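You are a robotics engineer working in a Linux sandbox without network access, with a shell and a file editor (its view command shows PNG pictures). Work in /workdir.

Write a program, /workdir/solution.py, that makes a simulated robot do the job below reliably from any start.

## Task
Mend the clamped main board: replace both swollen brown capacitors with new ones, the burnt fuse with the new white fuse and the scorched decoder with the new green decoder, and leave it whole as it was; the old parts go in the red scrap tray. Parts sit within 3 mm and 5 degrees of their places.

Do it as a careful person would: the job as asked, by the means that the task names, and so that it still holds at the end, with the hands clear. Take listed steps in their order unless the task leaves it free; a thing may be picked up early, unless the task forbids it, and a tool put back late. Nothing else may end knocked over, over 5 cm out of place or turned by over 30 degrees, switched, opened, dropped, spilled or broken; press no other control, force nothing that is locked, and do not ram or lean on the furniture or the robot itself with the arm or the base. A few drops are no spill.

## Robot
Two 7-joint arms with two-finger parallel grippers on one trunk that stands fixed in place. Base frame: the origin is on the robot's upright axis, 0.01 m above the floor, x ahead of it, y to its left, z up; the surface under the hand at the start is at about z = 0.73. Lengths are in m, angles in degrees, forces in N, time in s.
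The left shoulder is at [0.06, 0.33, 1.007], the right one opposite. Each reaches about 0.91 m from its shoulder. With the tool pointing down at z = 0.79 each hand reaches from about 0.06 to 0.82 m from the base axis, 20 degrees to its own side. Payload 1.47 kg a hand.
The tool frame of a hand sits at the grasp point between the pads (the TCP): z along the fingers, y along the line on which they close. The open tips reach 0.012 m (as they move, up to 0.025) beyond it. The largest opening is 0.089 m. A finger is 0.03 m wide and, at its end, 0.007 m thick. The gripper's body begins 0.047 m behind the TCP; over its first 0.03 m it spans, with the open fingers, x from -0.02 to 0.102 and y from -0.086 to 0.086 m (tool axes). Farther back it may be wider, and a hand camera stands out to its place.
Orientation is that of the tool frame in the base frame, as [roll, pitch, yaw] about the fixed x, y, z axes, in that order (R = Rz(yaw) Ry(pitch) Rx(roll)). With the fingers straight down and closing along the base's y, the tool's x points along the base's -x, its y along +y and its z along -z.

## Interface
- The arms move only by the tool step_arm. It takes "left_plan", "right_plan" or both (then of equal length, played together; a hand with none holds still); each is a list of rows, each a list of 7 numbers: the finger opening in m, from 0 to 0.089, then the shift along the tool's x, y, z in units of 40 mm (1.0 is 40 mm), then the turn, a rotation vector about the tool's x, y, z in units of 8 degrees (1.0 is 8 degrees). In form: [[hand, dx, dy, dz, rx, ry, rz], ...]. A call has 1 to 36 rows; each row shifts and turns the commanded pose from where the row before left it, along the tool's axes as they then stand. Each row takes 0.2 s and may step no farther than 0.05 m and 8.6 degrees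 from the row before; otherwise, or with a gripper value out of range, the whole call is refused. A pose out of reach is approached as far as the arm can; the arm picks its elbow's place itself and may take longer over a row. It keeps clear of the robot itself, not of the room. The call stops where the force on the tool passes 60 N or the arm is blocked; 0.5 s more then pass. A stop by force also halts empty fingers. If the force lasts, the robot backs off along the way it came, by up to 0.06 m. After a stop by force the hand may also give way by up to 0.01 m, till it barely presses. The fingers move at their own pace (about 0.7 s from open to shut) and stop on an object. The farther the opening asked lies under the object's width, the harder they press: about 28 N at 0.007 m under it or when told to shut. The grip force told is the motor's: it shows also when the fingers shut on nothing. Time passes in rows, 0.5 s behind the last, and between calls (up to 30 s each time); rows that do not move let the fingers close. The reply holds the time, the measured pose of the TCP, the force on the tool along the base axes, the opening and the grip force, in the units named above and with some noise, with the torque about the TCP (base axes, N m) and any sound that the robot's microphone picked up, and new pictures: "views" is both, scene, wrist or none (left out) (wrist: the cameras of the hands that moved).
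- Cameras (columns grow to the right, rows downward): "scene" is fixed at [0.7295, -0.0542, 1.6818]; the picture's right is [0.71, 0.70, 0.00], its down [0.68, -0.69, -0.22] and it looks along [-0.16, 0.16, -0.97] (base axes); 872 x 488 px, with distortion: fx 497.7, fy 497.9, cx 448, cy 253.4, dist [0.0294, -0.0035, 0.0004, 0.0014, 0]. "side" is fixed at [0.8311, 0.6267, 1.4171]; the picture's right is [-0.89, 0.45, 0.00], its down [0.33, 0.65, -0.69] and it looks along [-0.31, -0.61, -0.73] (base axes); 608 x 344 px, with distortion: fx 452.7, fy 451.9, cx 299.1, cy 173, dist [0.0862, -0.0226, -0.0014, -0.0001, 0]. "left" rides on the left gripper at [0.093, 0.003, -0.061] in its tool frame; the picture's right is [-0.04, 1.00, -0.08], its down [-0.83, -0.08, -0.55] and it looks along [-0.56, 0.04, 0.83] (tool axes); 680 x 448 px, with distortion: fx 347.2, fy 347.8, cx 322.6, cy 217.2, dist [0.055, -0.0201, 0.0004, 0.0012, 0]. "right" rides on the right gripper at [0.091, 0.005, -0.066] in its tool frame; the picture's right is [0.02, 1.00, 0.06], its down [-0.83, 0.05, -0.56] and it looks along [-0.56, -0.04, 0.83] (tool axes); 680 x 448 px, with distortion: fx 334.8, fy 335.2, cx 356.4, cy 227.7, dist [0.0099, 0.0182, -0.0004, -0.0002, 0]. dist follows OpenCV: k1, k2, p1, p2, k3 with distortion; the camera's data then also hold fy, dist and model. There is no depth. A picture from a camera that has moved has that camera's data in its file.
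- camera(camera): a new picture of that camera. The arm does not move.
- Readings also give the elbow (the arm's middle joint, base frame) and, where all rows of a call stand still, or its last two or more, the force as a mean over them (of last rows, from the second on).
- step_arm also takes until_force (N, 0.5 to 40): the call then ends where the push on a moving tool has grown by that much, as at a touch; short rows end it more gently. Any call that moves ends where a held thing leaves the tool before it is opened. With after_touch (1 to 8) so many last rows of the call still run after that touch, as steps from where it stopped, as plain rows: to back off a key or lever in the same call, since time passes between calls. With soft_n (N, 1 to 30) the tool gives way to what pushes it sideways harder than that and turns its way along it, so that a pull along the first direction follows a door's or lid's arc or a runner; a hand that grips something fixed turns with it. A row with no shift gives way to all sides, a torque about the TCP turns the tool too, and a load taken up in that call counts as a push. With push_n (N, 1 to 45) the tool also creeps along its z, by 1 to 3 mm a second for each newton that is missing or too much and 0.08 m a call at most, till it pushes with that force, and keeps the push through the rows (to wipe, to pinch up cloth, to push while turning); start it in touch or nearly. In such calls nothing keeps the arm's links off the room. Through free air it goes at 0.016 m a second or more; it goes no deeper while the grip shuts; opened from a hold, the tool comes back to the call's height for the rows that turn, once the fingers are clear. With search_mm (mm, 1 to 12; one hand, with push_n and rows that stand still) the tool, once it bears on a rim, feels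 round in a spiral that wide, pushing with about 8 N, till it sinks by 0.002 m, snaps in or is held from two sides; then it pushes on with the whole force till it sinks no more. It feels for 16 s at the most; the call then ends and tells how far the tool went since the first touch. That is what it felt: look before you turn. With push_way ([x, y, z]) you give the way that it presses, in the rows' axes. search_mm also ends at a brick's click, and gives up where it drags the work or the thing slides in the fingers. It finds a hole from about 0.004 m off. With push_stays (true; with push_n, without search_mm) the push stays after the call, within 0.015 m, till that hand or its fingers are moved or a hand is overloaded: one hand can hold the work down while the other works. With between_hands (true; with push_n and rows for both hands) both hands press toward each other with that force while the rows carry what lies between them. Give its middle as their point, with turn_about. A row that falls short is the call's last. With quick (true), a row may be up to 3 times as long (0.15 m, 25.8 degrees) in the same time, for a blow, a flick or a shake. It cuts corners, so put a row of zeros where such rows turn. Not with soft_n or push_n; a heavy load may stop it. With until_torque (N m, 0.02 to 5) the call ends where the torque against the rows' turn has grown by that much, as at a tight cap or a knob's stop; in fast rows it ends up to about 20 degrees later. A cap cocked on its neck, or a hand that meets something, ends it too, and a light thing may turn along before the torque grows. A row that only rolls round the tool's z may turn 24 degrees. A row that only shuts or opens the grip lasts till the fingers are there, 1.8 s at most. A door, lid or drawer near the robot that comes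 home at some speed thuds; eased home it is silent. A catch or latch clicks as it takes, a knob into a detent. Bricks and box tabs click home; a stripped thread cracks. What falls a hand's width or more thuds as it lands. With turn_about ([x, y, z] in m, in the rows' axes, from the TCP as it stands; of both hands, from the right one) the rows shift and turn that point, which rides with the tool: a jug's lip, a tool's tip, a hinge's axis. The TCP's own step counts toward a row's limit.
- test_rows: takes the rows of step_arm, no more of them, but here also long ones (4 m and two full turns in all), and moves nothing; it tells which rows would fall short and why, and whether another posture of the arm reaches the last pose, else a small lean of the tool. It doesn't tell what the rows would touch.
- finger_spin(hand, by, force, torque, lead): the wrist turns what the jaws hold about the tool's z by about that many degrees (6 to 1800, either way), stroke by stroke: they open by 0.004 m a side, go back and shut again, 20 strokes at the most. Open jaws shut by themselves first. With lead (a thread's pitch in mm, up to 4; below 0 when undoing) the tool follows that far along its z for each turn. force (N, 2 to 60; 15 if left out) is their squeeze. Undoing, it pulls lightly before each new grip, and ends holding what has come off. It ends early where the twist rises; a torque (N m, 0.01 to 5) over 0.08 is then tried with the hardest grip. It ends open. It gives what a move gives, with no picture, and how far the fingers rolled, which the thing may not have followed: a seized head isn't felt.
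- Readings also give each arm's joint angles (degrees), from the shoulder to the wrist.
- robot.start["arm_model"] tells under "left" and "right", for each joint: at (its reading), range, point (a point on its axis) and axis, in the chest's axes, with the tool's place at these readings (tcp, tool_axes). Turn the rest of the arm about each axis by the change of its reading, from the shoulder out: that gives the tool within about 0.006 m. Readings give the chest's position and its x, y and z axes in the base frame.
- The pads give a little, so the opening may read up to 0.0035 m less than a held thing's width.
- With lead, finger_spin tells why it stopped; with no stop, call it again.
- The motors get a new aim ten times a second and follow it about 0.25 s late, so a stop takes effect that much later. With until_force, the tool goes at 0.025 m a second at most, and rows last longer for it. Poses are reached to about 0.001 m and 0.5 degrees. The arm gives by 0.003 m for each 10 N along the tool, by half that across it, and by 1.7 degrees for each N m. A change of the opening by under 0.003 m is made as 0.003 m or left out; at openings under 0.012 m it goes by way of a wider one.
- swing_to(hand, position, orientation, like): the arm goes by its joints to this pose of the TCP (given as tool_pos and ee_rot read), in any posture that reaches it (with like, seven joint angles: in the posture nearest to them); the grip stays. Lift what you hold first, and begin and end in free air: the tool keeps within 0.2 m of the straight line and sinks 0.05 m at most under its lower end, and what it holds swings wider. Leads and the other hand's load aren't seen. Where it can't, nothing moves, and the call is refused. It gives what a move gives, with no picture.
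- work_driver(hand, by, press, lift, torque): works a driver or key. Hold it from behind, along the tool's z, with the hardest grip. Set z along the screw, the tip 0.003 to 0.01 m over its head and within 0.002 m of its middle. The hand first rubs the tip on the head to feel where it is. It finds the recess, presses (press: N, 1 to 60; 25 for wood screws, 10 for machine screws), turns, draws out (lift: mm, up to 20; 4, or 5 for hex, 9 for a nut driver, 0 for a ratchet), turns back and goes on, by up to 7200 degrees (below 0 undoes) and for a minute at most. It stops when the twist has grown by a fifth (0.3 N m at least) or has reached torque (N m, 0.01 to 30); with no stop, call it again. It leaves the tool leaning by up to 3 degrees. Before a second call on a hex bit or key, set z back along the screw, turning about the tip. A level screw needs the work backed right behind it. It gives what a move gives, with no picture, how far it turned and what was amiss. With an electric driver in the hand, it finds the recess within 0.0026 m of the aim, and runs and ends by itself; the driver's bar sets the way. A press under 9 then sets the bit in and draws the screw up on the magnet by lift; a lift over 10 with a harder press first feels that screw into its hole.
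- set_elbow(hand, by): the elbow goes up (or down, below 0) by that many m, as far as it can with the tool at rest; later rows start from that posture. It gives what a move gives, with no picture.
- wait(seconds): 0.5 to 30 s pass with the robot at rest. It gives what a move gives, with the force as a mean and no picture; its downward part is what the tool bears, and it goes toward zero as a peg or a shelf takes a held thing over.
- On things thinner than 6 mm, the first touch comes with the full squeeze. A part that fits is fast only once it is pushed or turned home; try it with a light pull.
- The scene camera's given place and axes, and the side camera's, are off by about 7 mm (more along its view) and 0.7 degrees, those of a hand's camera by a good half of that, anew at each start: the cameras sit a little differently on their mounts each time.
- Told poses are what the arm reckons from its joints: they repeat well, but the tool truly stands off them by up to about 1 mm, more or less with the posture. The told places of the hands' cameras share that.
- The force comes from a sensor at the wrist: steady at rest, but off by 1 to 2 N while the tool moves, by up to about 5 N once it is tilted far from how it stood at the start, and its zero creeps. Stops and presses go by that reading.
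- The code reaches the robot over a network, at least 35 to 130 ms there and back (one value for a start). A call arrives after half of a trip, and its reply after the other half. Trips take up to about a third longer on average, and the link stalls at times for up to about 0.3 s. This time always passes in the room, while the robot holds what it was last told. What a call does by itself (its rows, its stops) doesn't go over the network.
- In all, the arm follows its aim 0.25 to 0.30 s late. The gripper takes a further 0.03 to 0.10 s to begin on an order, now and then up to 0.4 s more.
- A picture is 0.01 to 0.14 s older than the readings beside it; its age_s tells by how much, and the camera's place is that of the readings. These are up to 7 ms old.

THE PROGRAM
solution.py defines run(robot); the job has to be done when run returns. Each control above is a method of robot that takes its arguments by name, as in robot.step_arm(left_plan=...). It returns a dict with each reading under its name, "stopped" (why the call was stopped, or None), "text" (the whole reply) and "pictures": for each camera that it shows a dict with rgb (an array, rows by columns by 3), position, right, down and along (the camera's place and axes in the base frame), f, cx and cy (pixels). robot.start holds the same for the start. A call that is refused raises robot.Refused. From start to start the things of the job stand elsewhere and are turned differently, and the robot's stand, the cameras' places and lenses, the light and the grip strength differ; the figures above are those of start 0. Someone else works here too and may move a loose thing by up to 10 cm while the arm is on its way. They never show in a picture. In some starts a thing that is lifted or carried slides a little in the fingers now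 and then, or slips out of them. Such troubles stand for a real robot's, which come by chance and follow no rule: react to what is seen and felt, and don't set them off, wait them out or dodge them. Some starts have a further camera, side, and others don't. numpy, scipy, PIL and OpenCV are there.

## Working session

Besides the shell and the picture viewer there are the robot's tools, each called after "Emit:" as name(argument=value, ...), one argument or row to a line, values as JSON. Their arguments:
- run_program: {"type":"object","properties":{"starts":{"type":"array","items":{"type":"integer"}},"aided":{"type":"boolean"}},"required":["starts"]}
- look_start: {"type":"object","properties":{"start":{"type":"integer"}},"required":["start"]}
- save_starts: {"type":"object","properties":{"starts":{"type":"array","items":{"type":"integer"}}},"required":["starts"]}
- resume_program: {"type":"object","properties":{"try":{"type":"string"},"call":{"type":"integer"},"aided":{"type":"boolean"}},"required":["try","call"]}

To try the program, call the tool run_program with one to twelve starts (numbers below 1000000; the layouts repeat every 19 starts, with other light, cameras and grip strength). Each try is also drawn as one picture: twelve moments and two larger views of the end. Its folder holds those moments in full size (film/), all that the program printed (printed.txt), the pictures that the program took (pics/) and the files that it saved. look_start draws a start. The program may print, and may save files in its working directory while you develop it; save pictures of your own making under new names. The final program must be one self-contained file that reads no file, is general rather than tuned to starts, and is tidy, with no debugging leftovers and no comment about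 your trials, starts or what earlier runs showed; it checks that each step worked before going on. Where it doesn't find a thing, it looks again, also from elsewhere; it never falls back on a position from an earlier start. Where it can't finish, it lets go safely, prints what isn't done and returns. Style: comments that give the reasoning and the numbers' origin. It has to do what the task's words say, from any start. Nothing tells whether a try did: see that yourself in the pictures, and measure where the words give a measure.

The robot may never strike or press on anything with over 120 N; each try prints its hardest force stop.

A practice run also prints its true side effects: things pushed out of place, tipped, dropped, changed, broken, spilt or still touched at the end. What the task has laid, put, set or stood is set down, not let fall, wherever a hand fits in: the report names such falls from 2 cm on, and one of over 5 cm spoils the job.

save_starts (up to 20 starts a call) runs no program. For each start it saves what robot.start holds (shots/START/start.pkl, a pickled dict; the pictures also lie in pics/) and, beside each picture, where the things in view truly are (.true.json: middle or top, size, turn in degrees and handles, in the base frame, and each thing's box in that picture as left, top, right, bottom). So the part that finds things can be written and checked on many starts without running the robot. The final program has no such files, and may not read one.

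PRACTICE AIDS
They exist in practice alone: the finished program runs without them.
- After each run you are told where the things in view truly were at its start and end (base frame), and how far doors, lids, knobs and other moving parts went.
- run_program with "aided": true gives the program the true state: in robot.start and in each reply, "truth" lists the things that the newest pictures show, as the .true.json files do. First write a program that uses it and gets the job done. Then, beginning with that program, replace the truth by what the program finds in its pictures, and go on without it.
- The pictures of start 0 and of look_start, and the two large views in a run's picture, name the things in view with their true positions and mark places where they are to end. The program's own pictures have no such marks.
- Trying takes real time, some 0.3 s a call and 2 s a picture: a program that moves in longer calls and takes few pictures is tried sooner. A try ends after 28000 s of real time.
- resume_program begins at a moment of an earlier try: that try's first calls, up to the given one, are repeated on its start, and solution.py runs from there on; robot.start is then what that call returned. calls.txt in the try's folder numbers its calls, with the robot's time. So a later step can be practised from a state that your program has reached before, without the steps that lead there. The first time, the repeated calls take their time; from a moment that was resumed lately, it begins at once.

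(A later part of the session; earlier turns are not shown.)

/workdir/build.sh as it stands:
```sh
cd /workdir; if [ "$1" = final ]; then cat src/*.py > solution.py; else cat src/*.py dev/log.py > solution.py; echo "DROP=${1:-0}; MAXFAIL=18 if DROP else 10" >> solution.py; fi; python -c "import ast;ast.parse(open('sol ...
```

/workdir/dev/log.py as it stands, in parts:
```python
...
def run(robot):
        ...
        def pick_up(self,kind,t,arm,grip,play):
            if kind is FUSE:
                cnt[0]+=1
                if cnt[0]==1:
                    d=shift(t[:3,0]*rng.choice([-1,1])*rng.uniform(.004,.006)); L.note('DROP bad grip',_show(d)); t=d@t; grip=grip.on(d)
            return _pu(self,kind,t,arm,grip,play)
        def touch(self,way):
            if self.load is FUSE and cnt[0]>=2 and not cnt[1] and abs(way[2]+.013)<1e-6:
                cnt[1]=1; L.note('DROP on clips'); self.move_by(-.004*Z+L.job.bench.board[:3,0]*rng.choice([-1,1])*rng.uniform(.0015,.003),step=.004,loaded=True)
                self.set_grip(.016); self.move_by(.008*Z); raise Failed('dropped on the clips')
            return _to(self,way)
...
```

```bash
cd /workdir && cat src/c_arm.py
```

```text
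# ---------------------------------------------------------------- the arms

class Slipped(Failed):
    """A part of this kind has got away at pose t."""

    def __init__(self, kind, t):
        super().__init__("the %s has slipped away" % kind.name)
        self.t = t


class NoWay(Failed):
    """The robot refused a move."""


class Arm:
    """One arm: its kinematics, its readings, its plain moves and its feeling for forces."""

    FLANGE = 0.097      # from the wrist's last bend to the flange
    RADIUS = 0.05       # of the links
    PLAIN_FORCE = 27    # the most that a plain move presses with before the arm counts as blocked

    def __init__(self, robot, name, heard):
        self.robot, self.name = robot, name
        self.heard = heard                      # the sounds since they were last cleared; both arms share them
        self.side = 1 if name == "left" else -1
        model = robot.start["arm_model"][name]
        chest = pose(np.array(robot.start["chest axes"]).T, robot.start["chest position"])
        self.zero, self.limits = np.array(model["at"]), np.array(model["range"])
        self.pivots, self.axes = apply(chest, model["point"]), unit(np.array(model["axis"]) @ chest[:3, :3].T)
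        self.tool = chest @ pose(np.array(model["tool_axes"]).T, model["tcp"])
        self.shoulder = self.pivots[0]
        self.load, self.held = None, None       # the kind of part in the hand, and its pose in the tool's frame
        self.level = None                       # the hand's attitude in which that part is at rest
        self.read(robot.start)
        self.aim, self.grip, self.tare = self.at, min(self.width, OPEN), self.force
        self.eye = inverse(self.at) @ View(robot.start["pictures"][name]).t
        self.eye_correction = np.zeros(6)

    def read(self, reply):
        rotation = Rotation.from_euler("xyz", reply[self.name + "_ee_rot"], degrees=True).as_matrix()
        self.at = pose(rotation, reply[self.name + "_tool_pos"])
        self.force = np.array(reply[self.name + "_force"])
        self.width = reply[self.name + "_grip_width"]
        self.joints = np.array(reply[self.name + "_joint angles"])
        self.heard.update(sound for sound in ("pop", "snap") if sound in str(reply.get("heard")))

    def forward(self, joints):
        """The tool's pose, and each joint's pivot and axis, at these joint angles."""
        t, pivots, axes = pose(), [], []
        for pivot, axis, angle in zip(self.pivots, self.axes, joints - self.zero):
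            pivots.append(t[:3, :3] @ pivot + t[:3, 3])
            axes.append(t[:3, :3] @ axis)
            step = turn(axis, angle)
            step[:3, 3] = pivot - step[:3, :3] @ pivot
            t = t @ step
        return t @ self.tool, np.array(pivots), np.array(axes)

    def bones(self, joints):
        """The tool's pose, and points along the middle of the links from the elbow to the flange."""
        t, pivots, axes = self.forward(joints)
        corners = (pivots[2], pivots[3], pivots[4] - axes[4] * (axes[4] @ (pivots[4] - pivots[3])), pivots[4],
                   pivots[6] - self.FLANGE * t[:3, 2], pivots[6])
        return t, np.vstack([np.linspace(a, b, n) for a, b, n in zip(corners, corners[1:], (2, 2, 9, 2, 3))])

    def solve(self, target, joints):
        """Joint angles for a pose by damped least squares, or None. Joint 3, which swivels the
        elbow, keeps its angle. A radian weighs as much as 0.3 m, about the hand's length."""
        joints = np.array(joints, float)
        for _ in range(25):
            t, pivots, axes = self.forward(joints)
            miss = np.r_[target[:3, 3] - t[:3, 3], 0.3 * t[:3, :3] @ np.radians(turn_between(t, target))]
            if np.linalg.norm(miss) < MM:
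                joints[6] = (joints[6] + 180) % 360 - 180
                return joints
            jacobian = np.vstack([np.cross(axes, t[:3, 3] - pivots).T, 0.3 * axes.T])
            jacobian[:, 2] = 0
            step = np.degrees(jacobian.T @ np.linalg.solve(jacobian @ jacobian.T + 1e-4 * np.eye(6), miss))
            joints += step * min(1, 30 / np.abs(step[:6]).max())
            joints[:6] = np.clip(joints[:6], *self.limits[:6].T)
        return None

    def at_ease(self, joints):
        """Whether short moves are possible all round: every joint 15 degrees off its limits, and the
        elbow neither straight (23 degrees) nor so folded that the hand nears the upper arm (165)."""
        return (joints is not None and 50 < joints[3] < 154
                and np.all((joints > self.limits[:, 0] + 15) & (joints < self.limits[:, 1] - 15)))

    def posture(self, target):
        """An easy posture for a pose, or None. The elbow is up, or swivelled a little if that keeps
        the forearm from rolling over, which would make a wide swing of the way there."""
        wrist = apply(target @ inverse(self.tool), self.pivots[6]) - self.FLANGE * target[:3, 2] - self.shoulder
        if not 0.22 < np.linalg.norm(wrist) < 0.72:     # upper arm 0.298 + forearm 0.351 + wrist offset 0.076
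            return None
        for swivel, bend in itertools.product((0, 30, -30), (50, -50)):
            guess = [-self.side * (heading(wrist) + swivel), 30, self.side * swivel, 100, 0, bend, 0]
            joints = self.solve(target, guess)
            if self.at_ease(joints) and abs(joints[4]) < 100:
                return joints
        return None

    def reaches(self, target):
        return self.posture(target) is not None

    def strain(self, target):
        """A cost for a pose: 1 with the camera turned to the shoulder, at full stretch or folded up."""
        wrist = apply(target, -0.28 * Z) - self.shoulder
        return (1 - unit(wrist[:2]) @ target[:2, 0]) / 2 + ramp(abs(np.linalg.norm(wrist) - 0.51), 0.09, 0.22)

    def rows(self, targets, step):
        """Rows along straight lines through the targets, within the limits of a row."""
        rows, last = [], self.aim
        for target in targets:
            way, spin = target[:3, 3] - last[:3, 3], turn_between(last, target)
            count = int(max(1, np.ceil(np.linalg.norm(way) / step - 1e-6), np.ceil(np.linalg.norm(spin) / 8)))
            for i in range(count):
                axes = blend(last, target, i / count)[:3, :3]
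                rows.append([float(v) for v in (self.grip, *(way @ axes / count / 0.04), *(spin / count / 8))])
            last = target
        return rows

    def order(self, control, **arguments):
        """Make a call, take its readings, and give the reason why it was stopped, if it was."""
        try:
            reply = control(**arguments)
        except self.robot.Refused as refusal:
            raise NoWay("a move of the %s arm was refused (%s)" % (self.name, refusal))
        self.read(reply)
        stopped = reply["stopped"] or ""
        if self.load and (self.width < 2 * MM or "left the tool" in stopped):
            lost, self.load, self.aim = self.load, None, self.at
            raise Slipped(lost, self.at @ self.held)
        return stopped

    def move(self, *targets, step=0.03, loaded=False, **options):
        """Go through the targets on straight lines. True if a touch (until_force) ended the move. One
        that is loaded, that is in touch, may fall short or be stopped: the next begins where it ended."""
        rows = self.rows(targets, step)
        for first in range(0, len(rows), 36):
            stopped = self.order(self.robot.step_arm, **{self.name + "_plan": rows[first:first + 36]}, **options)
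            if stopped:
                break
        distance, angle = apart(self.at, targets[-1])
        short = not loaded and (distance > (8 + np.linalg.norm(self.force)) * MM or angle > 6)
        self.aim = self.at if stopped or short else targets[-1]
        touched = "as much as was asked" in stopped
        if (stopped or short) and not touched and not loaded:
            raise Failed("the %s arm did not get there (%s)" % (self.name, stopped or "out of reach"))
        return touched

    def move_by(self, way, **options):
        return self.move(shift(way) @ self.aim, **options)

    def swing(self, target, joints, halvings=3):
        """Go to a pose by the joints. A swing that the robot refuses is made in halves, and a short
        piece that it still refuses on a straight line."""
        angles = Rotation.from_matrix(target[:3, :3]).as_euler("xyz", degrees=True)
        try:
            stopped = self.order(self.robot.swing_to, hand=self.name, position=target[:3, 3].tolist(),
                                 orientation=angles.tolist(), like=joints.tolist())
        except NoWay:
            if not halvings:
                self.move(target)
                return
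            middle = (self.joints + joints) / 2
            self.swing(self.forward(middle)[0], middle, halvings - 1)
            self.swing(target, joints, halvings - 1)
            return
        self.aim = self.at if stopped else target
        if stopped:
            raise Failed("the %s arm was stopped (%s)" % (self.name, stopped))

    def settle(self, target):
        """Go to a pose exactly. Friction in the joints leaves a plain move a millimetre short; a
        shake that dies away frees them. What error is left is halved, lest it be overcorrected."""
        shake = (0, 1.6, 1.6, -1.2, -1.2, 0.9, 0.9, -0.6, -0.6, 0.3, 0.3, 0)
        for _ in range(4):
            self.move(*[shift(np.full(3, off * MM)) @ target for off in shake], step=0.012)
            error = np.linalg.norm((self.at[:3, 3] - target[:3, 3]) * [1, 1, 0.4])
            if error < 0.5 * MM and apart(self.at, target)[1] < 0.7:
                return
            self.aim = blend(target, self.at, 0.5 if error < 2 * MM else 0.9)

        self.load, self.grip = None, float(min(opening, OPEN))
        self.move(self.aim)

    def close_on(self, kind, t, width):
        """Shut the fingers on a part at pose t. The pads may give by 3.5 mm."""
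        opening, self.tare = self.grip, self.force
        self.set_grip(0)
        if abs(self.width - width) > 3.5 * MM:
            self.set_grip(opening)
            raise Failed("the %s hand missed the %s" % (self.name, kind.name))
        self.load, self.held, self.level = kind, inverse(self.at) @ t, self.at
        self.held[1, 3] = 0      # the pads centre it

    def approach(self, target):
        """Go to a pose on a way that should be free; True if something is met after all."""
        self.tare = self.force
        return self.move(target, until_force=4)

    def touch(self, way):
        """Feel along a way at 10 mm/s; True if something is met. 3 N is just above the error of
        the force while the tool moves."""
        self.tare = self.force
        return self.move_by(way, step=2 * MM, until_force=3)

    def pressure(self):
        return self.force[2] - self.tare[2]

    def give(self):
        """How far the tool yields to a force: 0.7 mm/N, and as the arm turns about its shoulder,
        0.4 mm/N more at right angles to it."""
        out = unit((self.at[:3, 3] - self.shoulder) * [1, 1, 0])
        return (0.7 * np.eye(3) + 0.4 * (np.outer(out, Z) + np.outer(Z, out))) * MM

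    def bear(self, force):
        """In touch, press down with that force (or pull, below 0) and not sideways."""
        self.move_by(0.9 * self.give() @ (self.force - self.tare - force * Z), loaded=True)

    def press(self, force):
        """Bear down harder. From 27 N on the tool lags so far behind a plain move that the arm soon
        counts as blocked, so there the robot's own push does it, along the way that the arm has given.
        That may count as blocked too, but only at its end, so it is given time to reach the force."""
        if force < self.PLAIN_FORCE:
            self.bear(force)
            return
        for gentler in (12, 21):
            if self.pressure() < gentler - 4:
                self.bear(gentler)
        lag, before = self.aim[:3, 3] - self.at[:3, 3], max(self.pressure(), 10)
        rows = self.rows([self.aim] * int(max(8, 5 + (force - before) / 2)), 1)
        stopped = self.order(self.robot.step_arm, **{self.name + "_plan": rows},
                             push_n=float(np.clip(-force * unit(lag)[2], 1, 45)),
                             push_way=(unit(lag) @ self.aim[:3, :3]).tolist())
        self.aim = self.at if stopped else shift(lag * self.pressure() / before) @ self.at

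    def push_in(self, home, sink, catches_above=1.0):
        """In touch, press down by 2 N more at a time, until there is a snap, plain moves can do no more or
        the tool has sunk so far under its home. It is steered to stay over that place, lest it push
        the part over, but yields to what guides the part. Only half of the arm's sideways give is
        allowed for, as the part may give instead. While it may be caught on a rim, it is wiggled."""
        for step in range(26):
            height = self.at[2, 3] - home[2]
            if "snap" in self.heard or self.pressure() > self.PLAIN_FORCE - 2 or height < -sink:
                break
            steer = 0.7 * (home - self.at[:3, 3]) + 0.25 * MM * (self.force - self.tare) - 1.1 * self.give() @ Z
            self.move_by([*steer[:2], -1.6 * MM], loaded=True)
            if step % 5 == 1 and height > catches_above:
                self.wiggle()

    def relax(self):
        """Take the force off, as far as it can be felt."""
        for _ in range(4):
            self.bear(0)
            if np.linalg.norm(self.force - self.tare) < 2.5:
                break
        self.aim = self.at

    def wiggle(self):
        """In touch, circle twice by a millimetre, so that friction lets prongs slide into their slots."""
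        circle = [shift(apply(turn(Z, angle), MM * X)) @ self.aim for angle in range(0, 720, 60)]
        self.move(*circle, self.aim, loaded=True)
```

```bash
cd /workdir && sed -i 's/cnt\[0\]>=2 and not cnt\[1\]/cnt[0]>=1 and not cnt[1]/; s/if cnt\[0\]==1:$/if cnt[0]==-1:/' dev/log.py && grep -n "cnt\[0\]" dev/log.py && sh build.sh 50
```

```text
81:                cnt[0]+=1
82:                if cnt[0]==-1:
86:            if self.load is FUSE and cnt[0]>=1 and not cnt[1] and abs(way[2]+.013)<1e-6:
```

Emit:
run_program(
  starts=[133,116,137,124],
)

```text
start 133: the program ran to its end; ended at 330 s after 211 calls; force stops 0; side effects: none; picture: runs/036_start133/film.png
truly, at the start (base frame, m): clamped main board middle [0.653, 0.088, 0.756], turned -84.0 degrees; new blue capacitor middle [0.732, 0.256, 0.74], turned 85.0 degrees; new blue capacitor middle [0.761, 0.203, 0.74], turned -45.0 degrees; new white fuse middle [0.562, 0.364, 0.741], turned 135.0 degrees; new green decoder middle [0.526, 0.212, 0.741], turned 167.0 degrees; tin shield cover middle [0.675, 0.045, 0.779], turned -84.0 degrees; swollen brown capacitor middle [0.62, 0.148, 0.78], turned -84.0 degrees; swollen brown capacitor middle [0.675, 0.154, 0.78], turned -84.0 degrees; burnt fuse middle [0.617, 0.086, 0.771], turned -84.0 degrees; red scrap tray top [0.691, -0.164, 0.742], turned -83.0 degrees; red scrap tray middle [0.691, -0.164, 0.751], turned -83.0 degrees; slate work mat middle [0.638, 0.065, 0.739], turned -83.0 degrees
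truly, at the end (base frame, m): clamped main board middle [0.653, 0.088, 0.756], turned -84.0 degrees; new blue capacitor middle [0.732, 0.256, 0.74], turned 85.0 degrees; new blue capacitor middle [0.761, 0.203, 0.74], turned -45.0 degrees; new white fuse middle [0.617, 0.087, 0.771], turned 96.0 degrees; new green decoder middle [0.527, 0.212, 0.741], turned 167.0 degrees; tin shield cover middle [0.675, 0.045, 0.779], turned -84.0 degrees; swollen brown capacitor middle [0.62, 0.148, 0.78], turned -84.0 degrees; swollen brown capacitor middle [0.675, 0.154, 0.78], turned -84.0 degrees; burnt fuse middle [0.691, -0.163, 0.745], turned -164.0 degrees; red scrap tray top [0.692, -0.164, 0.742], turned -83.0 degrees; blue cloth middle [0.662, -0.448, 0.751], its own corners [[0.796, -0.481, 0.731], [0.743, -0.411, 0.731], [0.591, -0.392, 0.731], [0.541, -0.543, 0.752]], 28% lying open
Trouble: dropped on the clips
The board is mended.

start 116: the program ran to its end; ended at 347 s after 222 calls; force stops 0; side effects: none; picture: runs/036_start116/film.png
truly, at the start (base frame, m): clamped main board middle [0.66, -0.006, 0.764], turned -88.0 degrees; new blue capacitor middle [0.807, 0.25, 0.752], turned 20.0 degrees; new blue capacitor middle [0.801, 0.136, 0.749], turned 3.0 degrees; new white fuse middle [0.656, 0.331, 0.749], turned 44.0 degrees; new green decoder middle [0.56, 0.147, 0.742], turned -178.0 degrees; tin shield cover middle [0.679, -0.051, 0.787], turned -88.0 degrees; swollen brown capacitor middle [0.632, 0.055, 0.788], turned -88.0 degrees; swollen brown capacitor middle [0.687, 0.057, 0.788], turned -88.0 degrees; burnt fuse middle [0.625, -0.005, 0.779], turned -88.0 degrees; red scrap tray top [0.669, -0.215, 0.75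], turned -96.0 degrees; slate work mat middle [0.67, 0.017, 0.748], turned -96.0 degrees
truly, at the end (base frame, m): clamped main board middle [0.66, -0.006, 0.764], turned -88.0 degrees; new blue capacitor middle [0.808, 0.25, 0.752], turned 20.0 degrees; new blue capacitor middle [0.801, 0.136, 0.749], turned 3.0 degrees; new white fuse middle [0.624, -0.005, 0.779], turned -88.0 degrees; new green decoder middle [0.56, 0.147, 0.742], turned -178.0 degrees; tin shield cover middle [0.678, -0.051, 0.787], turned -88.0 degrees; swollen brown capacitor middle [0.632, 0.055, 0.788], turned -88.0 degrees; swollen brown capacitor middle [0.686, 0.057, 0.788], turned -88.0 degrees; burnt fuse middle [0.667, -0.214, 0.753], turned 172.0 degrees; red scrap tray top [0.669, -0.215, 0.75], turned -96.0 degrees; blue cloth middle [0.592, -0.488, 0.759], its own corners [[0.716, -0.55, 0.739], [0.679, -0.47, 0.739], [0.535, -0.419, 0.739], [0.453, -0.554, 0.761]], 28% lying open; red scrap tray middle [0.669, -0.215, 0.761], turned -96.0 degrees
Trouble: dropped on the clips
The board is mended.

start 137: the program ran to its end; ended at 344 s after 223 calls; force stops 0; side effects: none; picture: runs/036_start137/film.png
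truly, at the start (base frame, m): clamped main board middle [0.617, -0.026, 0.768], turned -92.0 degrees; new blue capacitor middle [0.74, -0.036, 0.753], turned 89.0 degrees; new blue capacitor middle [0.771, 0.204, 0.753], turned 173.0 degrees; new white fuse middle [0.547, 0.236, 0.753], turned -108.0 degrees; new green decoder middle [0.516, -0.032, 0.754], turned 20.0 degrees; tin shield cover middle [0.633, -0.074, 0.792], turned -92.0 degrees; swollen brown capacitor middle [0.593, 0.039, 0.793], turned -92.0 degrees; swollen brown capacitor middle [0.649, 0.036, 0.793], turned -92.0 degrees; burnt fuse middle [0.58, -0.023, 0.784], turned -92.0 degrees; red scrap tray top [0.645, -0.255, 0.754], turned -89.0 degrees; red scrap tray middle [0.645, -0.255, 0.763], turned -89.0 degrees; slate work mat middle [0.616, -0.017, 0.751], turned -89.0 degrees
truly, at the end (base frame, m): clamped main board middle [0.617, -0.026, 0.768], turned -92.0 degrees; new blue capacitor middle [0.74, -0.036, 0.753], turned 89.0 degrees; new blue capacitor middle [0.771, 0.204, 0.753], turned 173.0 degrees; new white fuse middle [0.58, -0.022, 0.784], turned -92.0 degrees; new green decoder middle [0.516, -0.032, 0.754], turned 20.0 degrees; tin shield cover middle [0.633, -0.074, 0.792], turned -92.0 degrees; swollen brown capacitor middle [0.592, 0.039, 0.793], turned -92.0 degrees; swollen brown capacitor middle [0.649, 0.037, 0.793], turned -92.0 degrees; burnt fuse middle [0.644, -0.255, 0.757], turned -92.0 degrees; red scrap tray top [0.645, -0.255, 0.754], turned -89.0 degrees; blue cloth middle [0.602, -0.528, 0.763], its own corners [[0.733, -0.574, 0.743], [0.687, -0.5, 0.743], [0.537, -0.467, 0.743], [0.473, -0.611, 0.764]], 28% lying open; red scrap tray middle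 [0.645, -0.255, 0.763], turned -89.0 degrees
Trouble: dropped on the clips
Trouble: the new fuse has slipped away
The board is mended.

start 124: the program ran to its end; ended at 354 s after 245 calls; force stops 0; side effects: none; picture: runs/036_start124/film.png
truly, at the start (base frame, m): clamped main board middle [0.67, 0.0, 0.766], turned -89.0 degrees; new blue capacitor middle [0.8, 0.006, 0.75], turned 88.0 degrees; new blue capacitor middle [0.729, 0.159, 0.758], turned -146.0 degrees; new white fuse middle [0.777, 0.303, 0.75], turned 101.0 degrees; new green decoder middle [0.629, 0.237, 0.751], turned 62.0 degrees; tin shield cover middle [0.688, -0.046, 0.79], turned -89.0 degrees; swollen brown capacitor middle [0.641, 0.064, 0.791], turned -89.0 degrees; swollen brown capacitor middle [0.697, 0.065, 0.791], turned -89.0 degrees; burnt fuse middle [0.632, 0.001, 0.781], turned -89.0 degrees; red scrap tray top [0.675, -0.238, 0.752], turned -96.0 degrees; slate work mat middle [0.675, 0.002, 0.749], turned -96.0 degrees; red scrap tray middle [0.675, -0.238, 0.762], turned -96.0 degrees
truly, at the end (base frame, m): clamped main board middle [0.669, 0.0, 0.766], turned -89.0 degrees; new blue capacitor middle [0.8, 0.006, 0.75], turned 88.0 degrees; new blue capacitor middle [0.728, 0.159, 0.758], turned 176.0 degrees; new white fuse middle [0.632, 0.001, 0.781], turned 91.0 degrees; new green decoder middle [0.629, 0.237, 0.751], turned 62.0 degrees; tin shield cover middle [0.687, -0.046, 0.79], turned -89.0 degrees; swollen brown capacitor middle [0.641, 0.064, 0.791], turned -89.0 degrees; swollen brown capacitor middle [0.697, 0.065, 0.791], turned -89.0 degrees; burnt fuse middle [0.675, -0.238, 0.755], turned -109.0 degrees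; red scrap tray top [0.675, -0.238, 0.752], turned -96.0 degrees; blue cloth middle [0.6, -0.504, 0.76], its own corners [[0.724, -0.565, 0.74], [0.687, -0.486, 0.74], [0.543, -0.435, 0.74], [0.462, -0.571, 0.762]], 28% lying open; red scrap tray middle [0.675, -0.238, 0.762], turned -96.0 degrees
Trouble: dropped on the clips
The board is mended.
```

```bash
cd /workdir && for r in 133 137; do echo == $r; grep -E "^# (>>|FAILED|DROP|found_in)" runs/036_start$r/log.txt | cut -c1-150; done; sh build.sh final; python dev/lint.py; wc solution.py; cp solution.py dev/final_037.py
```

```text
== 133
# >> survey ()
# >> remove (seat:fuse)
# found_in -> True 0.0s
# >> fit_new (seat:fuse)
# found_in -> False 0.0s
# >> pick_up (new fuse T([561.9 363.6 740.0] [-0.0 -0.0 134.0]) left Grip(T([558.2 367.5 766.2] [180.0 -40.0 -46.0]) 5.7 c2.4) 0.014)
# >> set_in (left seat:fuse)
# DROP on clips
# FAILED in set_in dropped on the clips
# >> let_go ()
# >> fit_new (seat:fuse)
# found_in -> True 1.1s
# >> set_aside (left (. .))
# >> pick_up (new fuse T([450.4 169.3 732.2] [0.0 0.0 76.0]) right Grip(T([449.1 164.0 758.5] [180.0 -40.0 76.0]) 5.7 c2.6) 0.014)
# >> set_in (right seat:fuse)
# >> let_go ()
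== 137
# >> survey ()
# >> remove (seat:fuse)
# found_in -> True 0.0s
# >> fit_new (seat:fuse)
# found_in -> False 0.0s
# >> pick_up (new fuse T([547.0 234.6 753.3] [0.0 -0.0 72.0]) right Grip(T([545.4 229.5 779.5] [180.0 -40.0 72.0]) 5.8 c2.4) 0.014)
# >> set_in (right seat:fuse)
# DROP on clips
# FAILED in set_in dropped on the clips
# >> let_go ()
# >> fit_new (seat:fuse)
# found_in -> True 1.1s
# >> set_aside (right (. .))
# FAILED in put_down the new fuse has slipped away
# >> let_go ()
# >> fit_new (seat:fuse)
# found_in -> False 1.2s
# >> pick_up (new fuse T([449.9 -178.2 745.4] [0.0 0.0 117.0]) left Grip(T([447.5 -173.4 771.6] [180.0 -40.0 -63.0]) 5.8 c2.4) 0.014)
# >> set_in (left seat:fuse)
# >> let_go ()
unused local edges {'x'}
unused local roll {'t', 'view', 'k'}
unused local doubt {'t', 'view', 'k'}
stored, never read []
no doc: unit(2) pose(3) shift(1) inverse(1) apply(1) blend(2) heading(1) ramp(1) green(1) blue(1) white(1) dark(1) scaled(1) run(4) widened(1) corners(1) surface(3) project(6) colours(4) pixels(1) edges(1) around(1) map(2) on(1) box(1) outlines(1) colours(2) boxes(1) seated(1) tray_walls(3) off_mat(1) over_board(1) in_tray(1) mat_colour(1) read(6) reaches(1) move_by(1) set_grip(2) pressure(1) other(1) nearest(1) was_blocked(1) load_boxes(1) match(3) corrected(1) board(1) place(1) outdated(2) loose(1) before(1) best_grip(5) hand(1) do(3) replace(4)
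3 blanks at [] trailing 0
  2299  16579 125268 solution.py
```

Emit:
run_program(
  starts=[143,144,145,146,147,148,149,150,151,152,153,154],
)

```text
start 143: the program ran to its end; ended at 918 s after 603 calls; force stops 0; side effects: none; picture: runs/037_start143/film.png
truly, at the start (base frame, m): clamped main board middle [0.67, 0.0, 0.766], turned -89.0 degrees; new blue capacitor middle [0.8, 0.006, 0.75], turned 88.0 degrees; new blue capacitor middle [0.729, 0.159, 0.758], turned -155.0 degrees; new white fuse middle [0.777, 0.303, 0.75], turned 101.0 degrees; new green decoder middle [0.628, 0.237, 0.751], turned 62.0 degrees; tin shield cover middle [0.688, -0.046, 0.79], turned -89.0 degrees; swollen brown capacitor middle [0.641, 0.064, 0.791], turned -89.0 degrees; swollen brown capacitor middle [0.697, 0.065, 0.791], turned -89.0 degrees; burnt fuse middle [0.632, 0.001, 0.781], turned -89.0 degrees; red scrap tray top [0.675, -0.238, 0.752], turned -96.0 degrees
truly, at the end (base frame, m): clamped main board middle [0.669, 0.0, 0.766], turned -89.0 degrees; new blue capacitor middle [0.697, 0.065, 0.791], turned -89.0 degrees; new blue capacitor middle [0.64, 0.064, 0.791], turned -89.0 degrees; new white fuse middle [0.632, 0.002, 0.781], turned 91.0 degrees; new green decoder middle [0.688, -0.046, 0.787], turned -89.0 degrees; tin shield cover middle [0.688, -0.046, 0.79], turned -89.0 degrees; swollen brown capacitor middle [0.64, -0.234, 0.762], turned -117.0 degrees; swollen brown capacitor middle [0.706, -0.248, 0.762], turned -110.0 degrees; burnt fuse middle [0.681, -0.212, 0.755], turned -149.0 degrees; scorched decoder middle [0.672, -0.269, 0.766], turned -89.0 degrees; red scrap tray top [0.675, -0.238, 0.752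], turned -96.0 degrees; blue cloth middle [0.6, -0.504, 0.76], its own corners [[0.724, -0.565, 0.74], [0.687, -0.486, 0.74], [0.543, -0.435, 0.74], [0.462, -0.571, 0.762]], 28% lying open; red scrap tray middle [0.675, -0.238, 0.762], turned -96.0 degrees
The board is mended.

start 144: the program ran to its end; ended at 1291 s after 851 calls; force stops 0; side effects: none; picture: runs/037_start144/film.png
truly, at the start (base frame, m): clamped main board middle [0.643, 0.049, 0.766], turned -84.0 degrees; new blue capacitor middle [0.707, 0.207, 0.758], turned -172.0 degrees; new blue capacitor middle [0.738, 0.073, 0.758], turned 139.0 degrees; new white fuse middle [0.633, 0.348, 0.75], turned -54.0 degrees; new green decoder middle [0.537, 0.032, 0.749], turned 137.0 degrees; tin shield cover middle [0.665, 0.004, 0.79], turned -84.0 degrees; swollen brown capacitor middle [0.61, 0.111, 0.791], turned -84.0 degrees; swollen brown capacitor middle [0.666, 0.116, 0.791], turned -84.0 degrees; burnt fuse middle [0.606, 0.048, 0.781], turned -84.0 degrees; red scrap tray top [0.679, -0.177, 0.752], turned -88.0 degrees; slate work mat middle [0.647, 0.061, 0.749], turned -88.0 degrees; red scrap tray middle [0.679, -0.177, 0.762], turned -88.0 degrees
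truly, at the end (base frame, m): clamped main board middle [0.643, 0.049, 0.766], turned -85.0 degrees; new blue capacitor middle [0.61, 0.111, 0.791], turned -84.0 degrees; new blue capacitor middle [0.666, 0.116, 0.791], turned -84.0 degrees; new white fuse middle [0.606, 0.048, 0.782], turned -85.0 degrees; new green decoder middle [0.665, 0.004, 0.787], turned -84.0 degrees; tin shield cover middle [0.665, 0.004, 0.79], turned -84.0 degrees; swollen brown capacitor middle [0.648, -0.202, 0.767], turned -112.0 degrees; swollen brown capacitor middle [0.683, -0.175, 0.762], turned -84.0 degrees; burnt fuse middle [0.699, -0.147, 0.755], turned -104.0 degrees; scorched decoder middle [0.677, -0.213, 0.756], turned -116.0 degrees; red scrap tray top [0.679, -0.177, 0.752], turned -88.0 degrees; blue cloth middle [0.667, -0.453, 0.76], its own corners [[0.8, -0.49, 0.74], [0.749, -0.419, 0.74], [0.597, -0.396, 0.74], [0.543, -0.545, 0.762]], 28% lying open; red scrap tray middle [0.679, -0.177, 0.762], turned -88.0 degrees
Trouble: the swollen capacitor did not come out
Trouble: there is no room to put the swollen capacitor down
The board is mended.

start 145: the program ran to its end; ended at 1628 s after 1153 calls; force stops 0; side effects: none; picture: runs/037_start145/film.png
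truly, at the start (base frame, m): clamped main board middle [0.616, -0.043, 0.765], turned -86.0 degrees; new blue capacitor middle [0.736, -0.135, 0.757], turned 39.0 degrees; new blue capacitor middle [0.71, 0.089, 0.757], turned -169.0 degrees; new white fuse middle [0.733, 0.238, 0.742], turned -167.0 degrees; new green decoder middle [0.492, 0.122, 0.743], turned 168.0 degrees; tin shield cover middle [0.636, -0.087, 0.787], turned -86.0 degrees; swollen brown capacitor middle [0.586, 0.017, 0.789], turned -86.0 degrees; swollen brown capacitor middle [0.64, 0.02, 0.789], turned -86.0 degrees; burnt fuse middle [0.581, -0.044, 0.78], turned -86.0 degrees; red scrap tray top [0.677, -0.29, 0.751], turned -86.0 degrees; slate work mat middle [0.639, -0.062, 0.748], turned -86.0 degrees; red scrap tray middle [0.677, -0.29, 0.761], turned -86.0 degrees
truly, at the end (base frame, m): clamped main board middle [0.618, -0.042, 0.765], turned -87.0 degrees; new blue capacitor middle [0.642, 0.021, 0.789], turned -86.0 degrees; new blue capacitor middle [0.588, 0.018, 0.789], turned -87.0 degrees; new white fuse middle [0.582, -0.042, 0.78], turned 93.0 degrees; new green decoder middle [0.637, -0.086, 0.785], turned -86.0 degrees; tin shield cover middle [0.637, -0.086, 0.787], turned -87.0 degrees; swollen brown capacitor middle [0.721, -0.315, 0.761], turned 16.0 degrees; swollen brown capacitor middle [0.659, -0.302, 0.761], turned -62.0 degrees; burnt fuse middle [0.727, -0.26, 0.754], turned -83.0 degrees; scorched decoder middle [0.679, -0.259, 0.755], turned -80.0 degrees; red scrap tray top [0.677, -0.29, 0.751], turned -86.0 degrees; red scrap tray middle [0.677, -0.29, 0.761], turned -86.0 degrees; blue cloth middle [0.649, -0.573, 0.76], its own corners [[0.781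, -0.613, 0.74], [0.731, -0.541, 0.74], [0.581, -0.515, 0.74], [0.523, -0.662, 0.761]], 28% lying open
Trouble: the new capacitor did not go in
Trouble: the new capacitor did not go in
The board is mended.

start 146: the program ran to its end; ended at 939 s after 623 calls; force stops 0; side effects: none; picture: runs/037_start146/film.png
truly, at the start (base frame, m): clamped main board middle [0.603, -0.03, 0.764], turned -85.0 degrees; new blue capacitor middle [0.732, -0.025, 0.749], turned -3.0 degrees; new blue capacitor middle [0.762, 0.302, 0.749], turned 64.0 degrees; new white fuse middle [0.573, 0.216, 0.749], turned -166.0 degrees; new green decoder middle [0.546, 0.146, 0.75], turned -126.0 degrees; tin shield cover middle [0.624, -0.075, 0.788], turned -85.0 degrees; swollen brown capacitor middle [0.571, 0.032, 0.789], turned -85.0 degrees; swollen brown capacitor middle [0.627, 0.037, 0.789], turned -85.0 degrees; burnt fuse middle [0.566, -0.031, 0.78], turned -85.0 degrees; red scrap tray top [0.632, -0.276, 0.75], turned -90.0 degrees; red scrap tray middle [0.632, -0.276, 0.76], turned -90.0 degrees; slate work mat middle [0.607, -0.036, 0.747], turned -90.0 degrees; blue cloth middle [0.583, -0.547, 0.759], its own corners [[0.713, -0.596, 0.739], [0.668, -0.52, 0.739], [0.519, -0.484, 0.739], [0.452, -0.628, 0.76]], 28% lying open
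truly, at the end (base frame, m): clamped main board middle [0.603, -0.03, 0.764], turned -85.0 degrees; new blue capacitor middle [0.627, 0.037, 0.789], turned -85.0 degrees; new blue capacitor middle [0.57, 0.033, 0.79], turned -85.0 degrees; new white fuse middle [0.566, -0.03, 0.78], turned -85.0 degrees; new green decoder middle [0.624, -0.075, 0.786], turned -85.0 degrees; tin shield cover middle [0.624, -0.075, 0.788], turned -85.0 degrees; swollen brown capacitor middle [0.6, -0.321, 0.761], turned 107.0 degrees; swollen brown capacitor middle [0.632, -0.275, 0.768], turned -66.0 degrees; burnt fuse middle [0.65, -0.31, 0.753], turned -85.0 degrees; scorched decoder middle [0.626, -0.237, 0.754], turned -63.0 degrees; red scrap tray top [0.632, -0.276, 0.75], turned -90.0 degrees; blue cloth middle [0.583, -0.547, 0.759], its own corners [[0.713, -0.596, 0.739], [0.668, -0.52, 0.739], [0.519, -0.484, 0.739], [0.452, -0.628, 0.76]], 28% lying open; red scrap tray middle [0.632, -0.276, 0.76], turned -90.0 degrees
The board is mended.

start 147: the program ran to its end; ended at 1072 s after 745 calls; force stops 0; side effects: none; picture: runs/037_start147/film.png
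truly, at the start (base frame, m): clamped main board middle [0.606, 0.003, 0.764], turned -90.0 degrees; new blue capacitor middle [0.723, 0.043, 0.748], turned -144.0 degrees; new blue capacitor middle [0.725, 0.108, 0.748], turned -88.0 degrees; new white fuse middle [0.542, 0.214, 0.748], turned 148.0 degrees; new green decoder middle [0.472, 0.037, 0.746], turned 8.0 degrees; tin shield cover middle [0.623, -0.044, 0.787], turned -90.0 degrees; swollen brown capacitor middle [0.579, 0.067, 0.789], turned -90.0 degrees; swollen brown capacitor middle [0.636, 0.067, 0.789], turned -90.0 degrees; burnt fuse middle [0.569, 0.005, 0.779], turned -90.0 degrees; red scrap tray top [0.604, -0.255, 0.749], turned -91.0 degrees; slate work mat middle [0.584, -0.015, 0.747], turned -91.0 degrees; red scrap tray middle [0.604, -0.255, 0.759], turned -91.0 degrees
truly, at the end (base frame, m): clamped main board middle [0.606, 0.003, 0.764], turned -90.0 degrees; new blue capacitor middle [0.579, 0.068, 0.789], turned -90.0 degrees; new blue capacitor middle [0.636, 0.067, 0.789], turned -91.0 degrees; new white fuse middle [0.569, 0.005, 0.779], turned 90.0 degrees; new green decoder middle [0.623, -0.044, 0.785], turned -90.0 degrees; tin shield cover middle [0.623, -0.044, 0.787], turned -90.0 degrees; swollen brown capacitor middle [0.628, -0.224, 0.76], turned -29.0 degrees; swollen brown capacitor middle [0.615, -0.28, 0.759], turned -153.0 degrees; burnt fuse middle [0.595, -0.25, 0.752], turned -70.0 degrees; scorched decoder middle [0.598, -0.247, 0.763], turned -70.0 degrees; red scrap tray top [0.604, -0.255, 0.749], turned -91.0 degrees; blue cloth middle [0.549, -0.525, 0.758], its own corners [[0.678, -0.577, 0.738], [0.634, -0.501, 0.738], [0.487, -0.461, 0.738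], [0.417, -0.603, 0.759]], 28% lying open; red scrap tray middle [0.604, -0.255, 0.759], turned -91.0 degrees
Trouble: the new decoder has slipped away
The board is mended.

start 148: the program ran to its end; ended at 1040 s after 722 calls; force stops 0; side effects: none; picture: runs/037_start148/film.png
truly, at the start (base frame, m): clamped main board middle [0.583, 0.027, 0.775], turned -93.0 degrees; new blue capacitor middle [0.723, -0.05, 0.759], turned 1.0 degrees; new blue capacitor middle [0.713, 0.046, 0.759], turned -109.0 degrees; new white fuse middle [0.558, 0.344, 0.759], turned -77.0 degrees; new green decoder middle [0.47, 0.222, 0.756], turned 38.0 degrees; tin shield cover middle [0.599, -0.021, 0.799], turned -93.0 degrees; swollen brown capacitor middle [0.558, 0.095, 0.801], turned -93.0 degrees; swollen brown capacitor middle [0.616, 0.092, 0.801], turned -93.0 degrees; burnt fuse middle [0.545, 0.031, 0.791], turned -93.0 degrees; red scrap tray top [0.607, -0.182, 0.76], turned -92.0 degrees; red scrap tray middle [0.607, -0.182, 0.769], turned -92.0 degrees; slate work mat middle [0.591, 0.064, 0.758], turned -92.0 degrees; blue cloth middle [0.569, -0.451, 0.769], its own corners [[0.699, -0.499, 0.749], [0.653, -0.424, 0.749], [0.504, -0.389, 0.749], [0.438, -0.533, 0.77]], 28% lying open
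truly, at the end (base frame, m): clamped main board middle [0.583, 0.028, 0.775], turned -93.0 degrees; new blue capacitor middle [0.559, 0.096, 0.8], turned -93.0 degrees; new blue capacitor middle [0.616, 0.093, 0.8], turned -93.0 degrees; new white fuse middle [0.545, 0.032, 0.791], turned -93.0 degrees; new green decoder middle [0.599, -0.021, 0.797], turned -93.0 degrees; tin shield cover middle [0.599, -0.021, 0.799], turned -93.0 degrees; swollen brown capacitor middle [0.586, -0.178, 0.771], turned 34.0 degrees; swollen brown capacitor middle [0.604, -0.152, 0.771], turned -146.0 degrees; burnt fuse middle [0.623, -0.21, 0.763], turned -93.0 degrees; scorched decoder middle [0.619, -0.213, 0.775], turned -93.0 degrees; red scrap tray top [0.607, -0.182, 0.76], turned -92.0 degrees; blue cloth middle [0.569, -0.451, 0.769], its own corners [[0.699, -0.499, 0.749], [0.653, -0.424, 0.749], [0.504, -0.389, 0.749], [0.438, -0.533, 0.77]], 28% lying open; red scrap tray middle [0.607, -0.182, 0.769], turned -92.0 degrees
The board is mended.

start 149: the program ran to its end; ended at 927 s after 588 calls; force stops 0; side effects: none; picture: runs/037_start149/film.png
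truly, at the start (base frame, m): clamped main board middle [0.57, -0.094, 0.775], turned -95.0 degrees; new blue capacitor middle [0.573, 0.071, 0.767], turned 11.0 degrees; new blue capacitor middle [0.724, 0.2, 0.759], turned 64.0 degrees; new white fuse middle [0.54, 0.206, 0.759], turned -148.0 degrees; new green decoder middle [0.484, 0.118, 0.76], turned 87.0 degrees; tin shield cover middle [0.583, -0.144, 0.799], turned -95.0 degrees; swollen brown capacitor middle [0.547, -0.026, 0.8], turned -95.0 degrees; swollen brown capacitor middle [0.605, -0.031, 0.8], turned -95.0 degrees; burnt fuse middle [0.532, -0.089, 0.791], turned -95.0 degrees; red scrap tray top [0.6, -0.299, 0.76], turned -90.0 degrees; red scrap tray middle [0.6, -0.299, 0.771], turned -90.0 degrees; slate work mat middle [0.577, -0.054, 0.757], turned -90.0 degrees
truly, at the end (base frame, m): clamped main board middle [0.569, -0.094, 0.775], turned -95.0 degrees; new blue capacitor middle [0.604, -0.031, 0.8], turned -94.0 degrees; new blue capacitor middle [0.547, -0.026, 0.8], turned -95.0 degrees; new white fuse middle [0.531, -0.089, 0.791], turned -95.0 degrees; new green decoder middle [0.583, -0.143, 0.797], turned -94.0 degrees; tin shield cover middle [0.583, -0.143, 0.799], turned -95.0 degrees; swollen brown capacitor middle [0.608, -0.255, 0.771], turned 77.0 degrees; swollen brown capacitor middle [0.568, -0.31, 0.771], turned 53.0 degrees; burnt fuse middle [0.615, -0.296, 0.763], turned -173.0 degrees; scorched decoder middle [0.626, -0.321, 0.764], turned -95.0 degrees; red scrap tray top [0.6, -0.299, 0.76], turned -90.0 degrees; blue cloth middle [0.542, -0.552, 0.769], its own corners [[0.672, -0.602, 0.749], [0.628, -0.526, 0.749], [0.479, -0.488, 0.749], [0.41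, -0.631, 0.77]], 28% lying open; red scrap tray middle [0.6, -0.299, 0.771], turned -90.0 degrees
The board is mended.

start 150: the program ran to its end; ended at 911 s after 612 calls; force stops 0; side effects: none; picture: runs/037_start150/film.png
truly, at the start (base frame, m): clamped main board middle [0.616, -0.162, 0.771], turned -92.0 degrees; new blue capacitor middle [0.651, -0.038, 0.763], turned 90.0 degrees; new blue capacitor middle [0.778, 0.006, 0.755], turned -168.0 degrees; new white fuse middle [0.72, 0.166, 0.755], turned -33.0 degrees; new green decoder middle [0.491, 0.01, 0.748], turned 56.0 degrees; tin shield cover middle [0.632, -0.21, 0.795], turned -92.0 degrees; swollen brown capacitor middle [0.591, -0.095, 0.796], turned -92.0 degrees; swollen brown capacitor middle [0.648, -0.097, 0.796], turned -92.0 degrees; burnt fuse middle [0.578, -0.158, 0.787], turned -92.0 degrees; red scrap tray top [0.627, -0.365, 0.757], turned -94.0 degrees; red scrap tray middle [0.627, -0.365, 0.767], turned -94.0 degrees; slate work mat middle [0.619, -0.121, 0.754], turned -94.0 degrees
truly, at the end (base frame, m): clamped main board middle [0.615, -0.161, 0.771], turned -92.0 degrees; new blue capacitor middle [0.647, -0.097, 0.797], turned -91.0 degrees; new blue capacitor middle [0.59, -0.095, 0.798], turned -92.0 degrees; new white fuse middle [0.578, -0.158, 0.787], turned -92.0 degrees; new green decoder middle [0.631, -0.209, 0.793], turned -92.0 degrees; tin shield cover middle [0.631, -0.209, 0.795], turned -92.0 degrees; swollen brown capacitor middle [0.645, -0.341, 0.775], turned -92.0 degrees; swollen brown capacitor middle [0.606, -0.366, 0.768], turned -77.0 degrees; burnt fuse middle [0.643, -0.399, 0.76], turned -112.0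 degrees; scorched decoder middle [0.616, -0.401, 0.761], turned -93.0 degrees; red scrap tray top [0.627, -0.365, 0.757], turned -94.0 degrees; red scrap tray middle [0.627, -0.365, 0.767], turned -94.0 degrees; blue cloth middle [0.56, -0.628, 0.765], its own corners [[0.686, -0.686, 0.745], [0.646, -0.608, 0.745], [0.5, -0.561, 0.745], [0.423, -0.7, 0.766]], 28% lying open; slate work mat middle [0.619, -0.121, 0.754], turned -94.0 degrees
The board is mended.

start 151: the program ran to its end; ended at 1132 s after 740 calls; force stops 0; side effects: none; picture: runs/037_start151/film.png
truly, at the start (base frame, m): clamped main board middle [0.644, 0.017, 0.763], turned -86.0 degrees; new blue capacitor middle [0.634, 0.281, 0.755], turned 76.0 degrees; new blue capacitor middle [0.739, 0.134, 0.755], turned -45.0 degrees; new white fuse middle [0.594, 0.267, 0.748], turned -119.0 degrees; new green decoder middle [0.5, 0.223, 0.741], turned 100.0 degrees; tin shield cover middle [0.665, -0.028, 0.786], turned -86.0 degrees; swollen brown capacitor middle [0.613, 0.078, 0.787], turned -86.0 degrees; swollen brown capacitor middle [0.668, 0.082, 0.787], turned -86.0 degrees; burnt fuse middle [0.608, 0.016, 0.778], turned -86.0 degrees; red scrap tray top [0.705, -0.213, 0.749], turned -83.0 degrees; red scrap tray middle [0.705, -0.213, 0.759], turned -83.0 degrees; slate work mat middle [0.654, 0.017, 0.746], turned -83.0 degrees
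truly, at the end (base frame, m): clamped main board middle [0.644, 0.017, 0.763], turned -86.0 degrees; new blue capacitor middle [0.613, 0.078, 0.787], turned -85.0 degrees; new blue capacitor middle [0.668, 0.082, 0.787], turned -86.0 degrees; new white fuse middle [0.608, 0.017, 0.778], turned -86.0 degrees; new green decoder middle [0.665, -0.027, 0.784], turned -85.0 degrees; tin shield cover middle [0.665, -0.027, 0.786], turned -86.0 degrees; swollen brown capacitor middle [0.731, -0.224, 0.76], turned 78.0 degrees; swollen brown capacitor middle [0.687, -0.194, 0.76], turned -118.0 degrees; burnt fuse middle [0.696, -0.251, 0.752], turned -171.0 degrees; scorched decoder middle [0.694, -0.244, 0.765], turned -83.0 degrees; red scrap tray top [0.706, -0.212, 0.749], turned -83.0 degrees; blue cloth middle [0.69, -0.493, 0.758], its own corners [[0.824, -0.527, 0.738], [0.771, -0.457, 0.738], [0.619, -0.438, 0.738], [0.569, -0.589, 0.759]], 28% lying open; red scrap tray middle [0.706, -0.212, 0.759], turned -83.0 degrees
Trouble: the left hand missed the new capacitor
Trouble: the left hand missed the new capacitor
The board is mended.

start 152: the program ran to its end; ended at 1096 s after 715 calls; force stops 0; side effects: none; picture: runs/037_start152/film.png
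truly, at the start (base frame, m): clamped main board middle [0.653, 0.088, 0.756], turned -84.0 degrees; new blue capacitor middle [0.732, 0.257, 0.74], turned 87.0 degrees; new blue capacitor middle [0.761, 0.203, 0.74], turned -45.0 degrees; new white fuse middle [0.562, 0.364, 0.741], turned 135.0 degrees; new green decoder middle [0.526, 0.212, 0.741], turned 167.0 degrees; tin shield cover middle [0.675, 0.045, 0.779], turned -84.0 degrees; swollen brown capacitor middle [0.62, 0.148, 0.78], turned -84.0 degrees; swollen brown capacitor middle [0.675, 0.154, 0.78], turned -84.0 degrees; burnt fuse middle [0.617, 0.086, 0.771], turned -84.0 degrees; red scrap tray top [0.691, -0.164, 0.742], turned -83.0 degrees; red scrap tray middle [0.691, -0.164, 0.751], turned -83.0 degrees; slate work mat middle [0.638, 0.065, 0.739], turned -83.0 degrees
truly, at the end (base frame, m): clamped main board middle [0.653, 0.088, 0.756], turned -84.0 degrees; new blue capacitor middle [0.62, 0.148, 0.78], turned -84.0 degrees; new blue capacitor middle [0.675, 0.154, 0.78], turned -84.0 degrees; new white fuse middle [0.616, 0.087, 0.771], turned 96.0 degrees; new green decoder middle [0.675, 0.044, 0.777], turned -83.0 degrees; tin shield cover middle [0.675, 0.044, 0.779], turned -84.0 degrees; swollen brown capacitor middle [0.725, -0.203, 0.752], turned -109.0 degrees; swollen brown capacitor middle [0.672, -0.152, 0.752], turned -117.0 degrees; burnt fuse middle [0.682, -0.196, 0.744], turned -164.0 degrees; scorched decoder middle [0.657, -0.191, 0.747], turned -89.0 degrees; red scrap tray top [0.691, -0.164, 0.742], turned -83.0 degrees; blue cloth middle [0.662, -0.448, 0.751], its own corners [[0.796, -0.481, 0.731], [0.743, -0.411, 0.731], [0.591, -0.392, 0.731],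 [0.541, -0.543, 0.752]], 28% lying open
The board is mended.

start 153: the program ran to its end; ended at 1090 s after 766 calls; force stops 1, the hardest at 60 N; side effects: none; picture: runs/037_start153/film.png
truly, at the start (base frame, m): clamped main board middle [0.616, -0.095, 0.771], turned -86.0 degrees; new blue capacitor middle [0.672, 0.149, 0.763], turned 114.0 degrees; new blue capacitor middle [0.653, 0.085, 0.763], turned 82.0 degrees; new white fuse middle [0.583, 0.02, 0.755], turned -142.0 degrees; new green decoder middle [0.475, -0.009, 0.752], turned -164.0 degrees; tin shield cover middle [0.637, -0.142, 0.795], turned -86.0 degrees; swollen brown capacitor middle [0.584, -0.032, 0.796], turned -86.0 degrees; swollen brown capacitor middle [0.641, -0.028, 0.796], turned -86.0 degrees; burnt fuse middle [0.578, -0.096, 0.787], turned -86.0 degrees; red scrap tray top [0.666, -0.352, 0.756], turned -83.0 degrees; red scrap tray middle [0.666, -0.352, 0.765], turned -83.0 degrees; blue cloth middle [0.573, -0.557, 0.765], its own corners [[0.703, -0.605, 0.745], [0.657, -0.53, 0.745], [0.509, -0.495, 0.745], [0.442, -0.639, 0.766]], 28% lying open; slate work mat middle [0.612, -0.114, 0.754], turned -83.0 degrees
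truly, at the end (base frame, m): clamped main board middle [0.616, -0.095, 0.771], turned -86.0 degrees; new blue capacitor middle [0.641, -0.028, 0.796], turned -86.0 degrees; new blue capacitor middle [0.584, -0.032, 0.796], turned -86.0 degrees; new white fuse middle [0.578, -0.095, 0.787], turned 94.0 degrees; new green decoder middle [0.637, -0.141, 0.793], turned -85.0 degrees; tin shield cover middle [0.637, -0.141, 0.795], turned -87.0 degrees; swollen brown capacitor middle [0.638, -0.376, 0.771], turned -115.0 degrees; swollen brown capacitor middle [0.687, -0.337, 0.767], turned -50.0 degrees; burnt fuse middle [0.685, -0.368, 0.759], turned 162.0 degrees; scorched decoder middle [0.67, -0.386, 0.763], turned -94.0 degrees; red scrap tray top [0.666, -0.352, 0.756], turned -83.0 degrees; blue cloth middle [0.573, -0.557, 0.765], its own corners [[0.703, -0.605, 0.745], [0.657, -0.53, 0.745], [0.509, -0.495, 0.745], [0.442, -0.639, 0.766]], 28% lying open; red scrap tray middle [0.666, -0.352, 0.765], turned -83.0 degrees; slate work mat middle [0.612, -0.114, 0.754], turned -83.0 degrees
The board is mended.

start 154: the program ran to its end; ended at 981 s after 661 calls; force stops 0; side effects: none; picture: runs/037_start154/film.png
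truly, at the start (base frame, m): clamped main board middle [0.66, -0.006, 0.764], turned -88.0 degrees; new blue capacitor middle [0.816, 0.246, 0.749], turned 70.0 degrees; new blue capacitor middle [0.801, 0.136, 0.749], turned 3.0 degrees; new white fuse middle [0.656, 0.331, 0.749], turned 44.0 degrees; new green decoder middle [0.56, 0.147, 0.742], turned -178.0 degrees; tin shield cover middle [0.679, -0.051, 0.787], turned -88.0 degrees; swollen brown capacitor middle [0.632, 0.055, 0.788], turned -88.0 degrees; swollen brown capacitor middle [0.687, 0.057, 0.788], turned -88.0 degrees; burnt fuse middle [0.625, -0.005, 0.779], turned -88.0 degrees; red scrap tray top [0.669, -0.215, 0.75], turned -96.0 degrees; red scrap tray middle [0.669, -0.215, 0.761], turned -96.0 degrees; slate work mat middle [0.67, 0.017, 0.748], turned -96.0 degrees; blue cloth middle [0.592, -0.488, 0.759], its own corners [[0.716, -0.55, 0.739], [0.679, -0.47, 0.739], [0.535, -0.419, 0.739], [0.453, -0.554, 0.761]], 28% lying open
truly, at the end (base frame, m): clamped main board middle [0.66, -0.006, 0.764], turned -88.0 degrees; new blue capacitor middle [0.686, 0.057, 0.788], turned -88.0 degrees; new blue capacitor middle [0.632, 0.056, 0.788], turned -88.0 degrees; new white fuse middle [0.624, -0.004, 0.779], turned -88.0 degrees; new green decoder middle [0.678, -0.05, 0.785], turned -88.0 degrees; tin shield cover middle [0.678, -0.05, 0.787], turned -89.0 degrees; swollen brown capacitor middle [0.664, -0.25, 0.761], turned 81.0 degrees; swollen brown capacitor middle [0.657, -0.198, 0.761], turned -140.0 degrees; burnt fuse middle [0.691, -0.225, 0.753], turned -128.0 degrees; scorched decoder middle [0.705, -0.192, 0.754], turned -115.0 degrees; red scrap tray top [0.671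, -0.216, 0.75], turned -95.0 degrees; blue cloth middle [0.592, -0.488, 0.759], its own corners [[0.716, -0.55, 0.739], [0.679, -0.47, 0.739], [0.535, -0.419, 0.739], [0.453, -0.554, 0.761]], 28% lying open; red scrap tray middle [0.671, -0.216, 0.761], turned -95.0 degrees
The board is mended.
```

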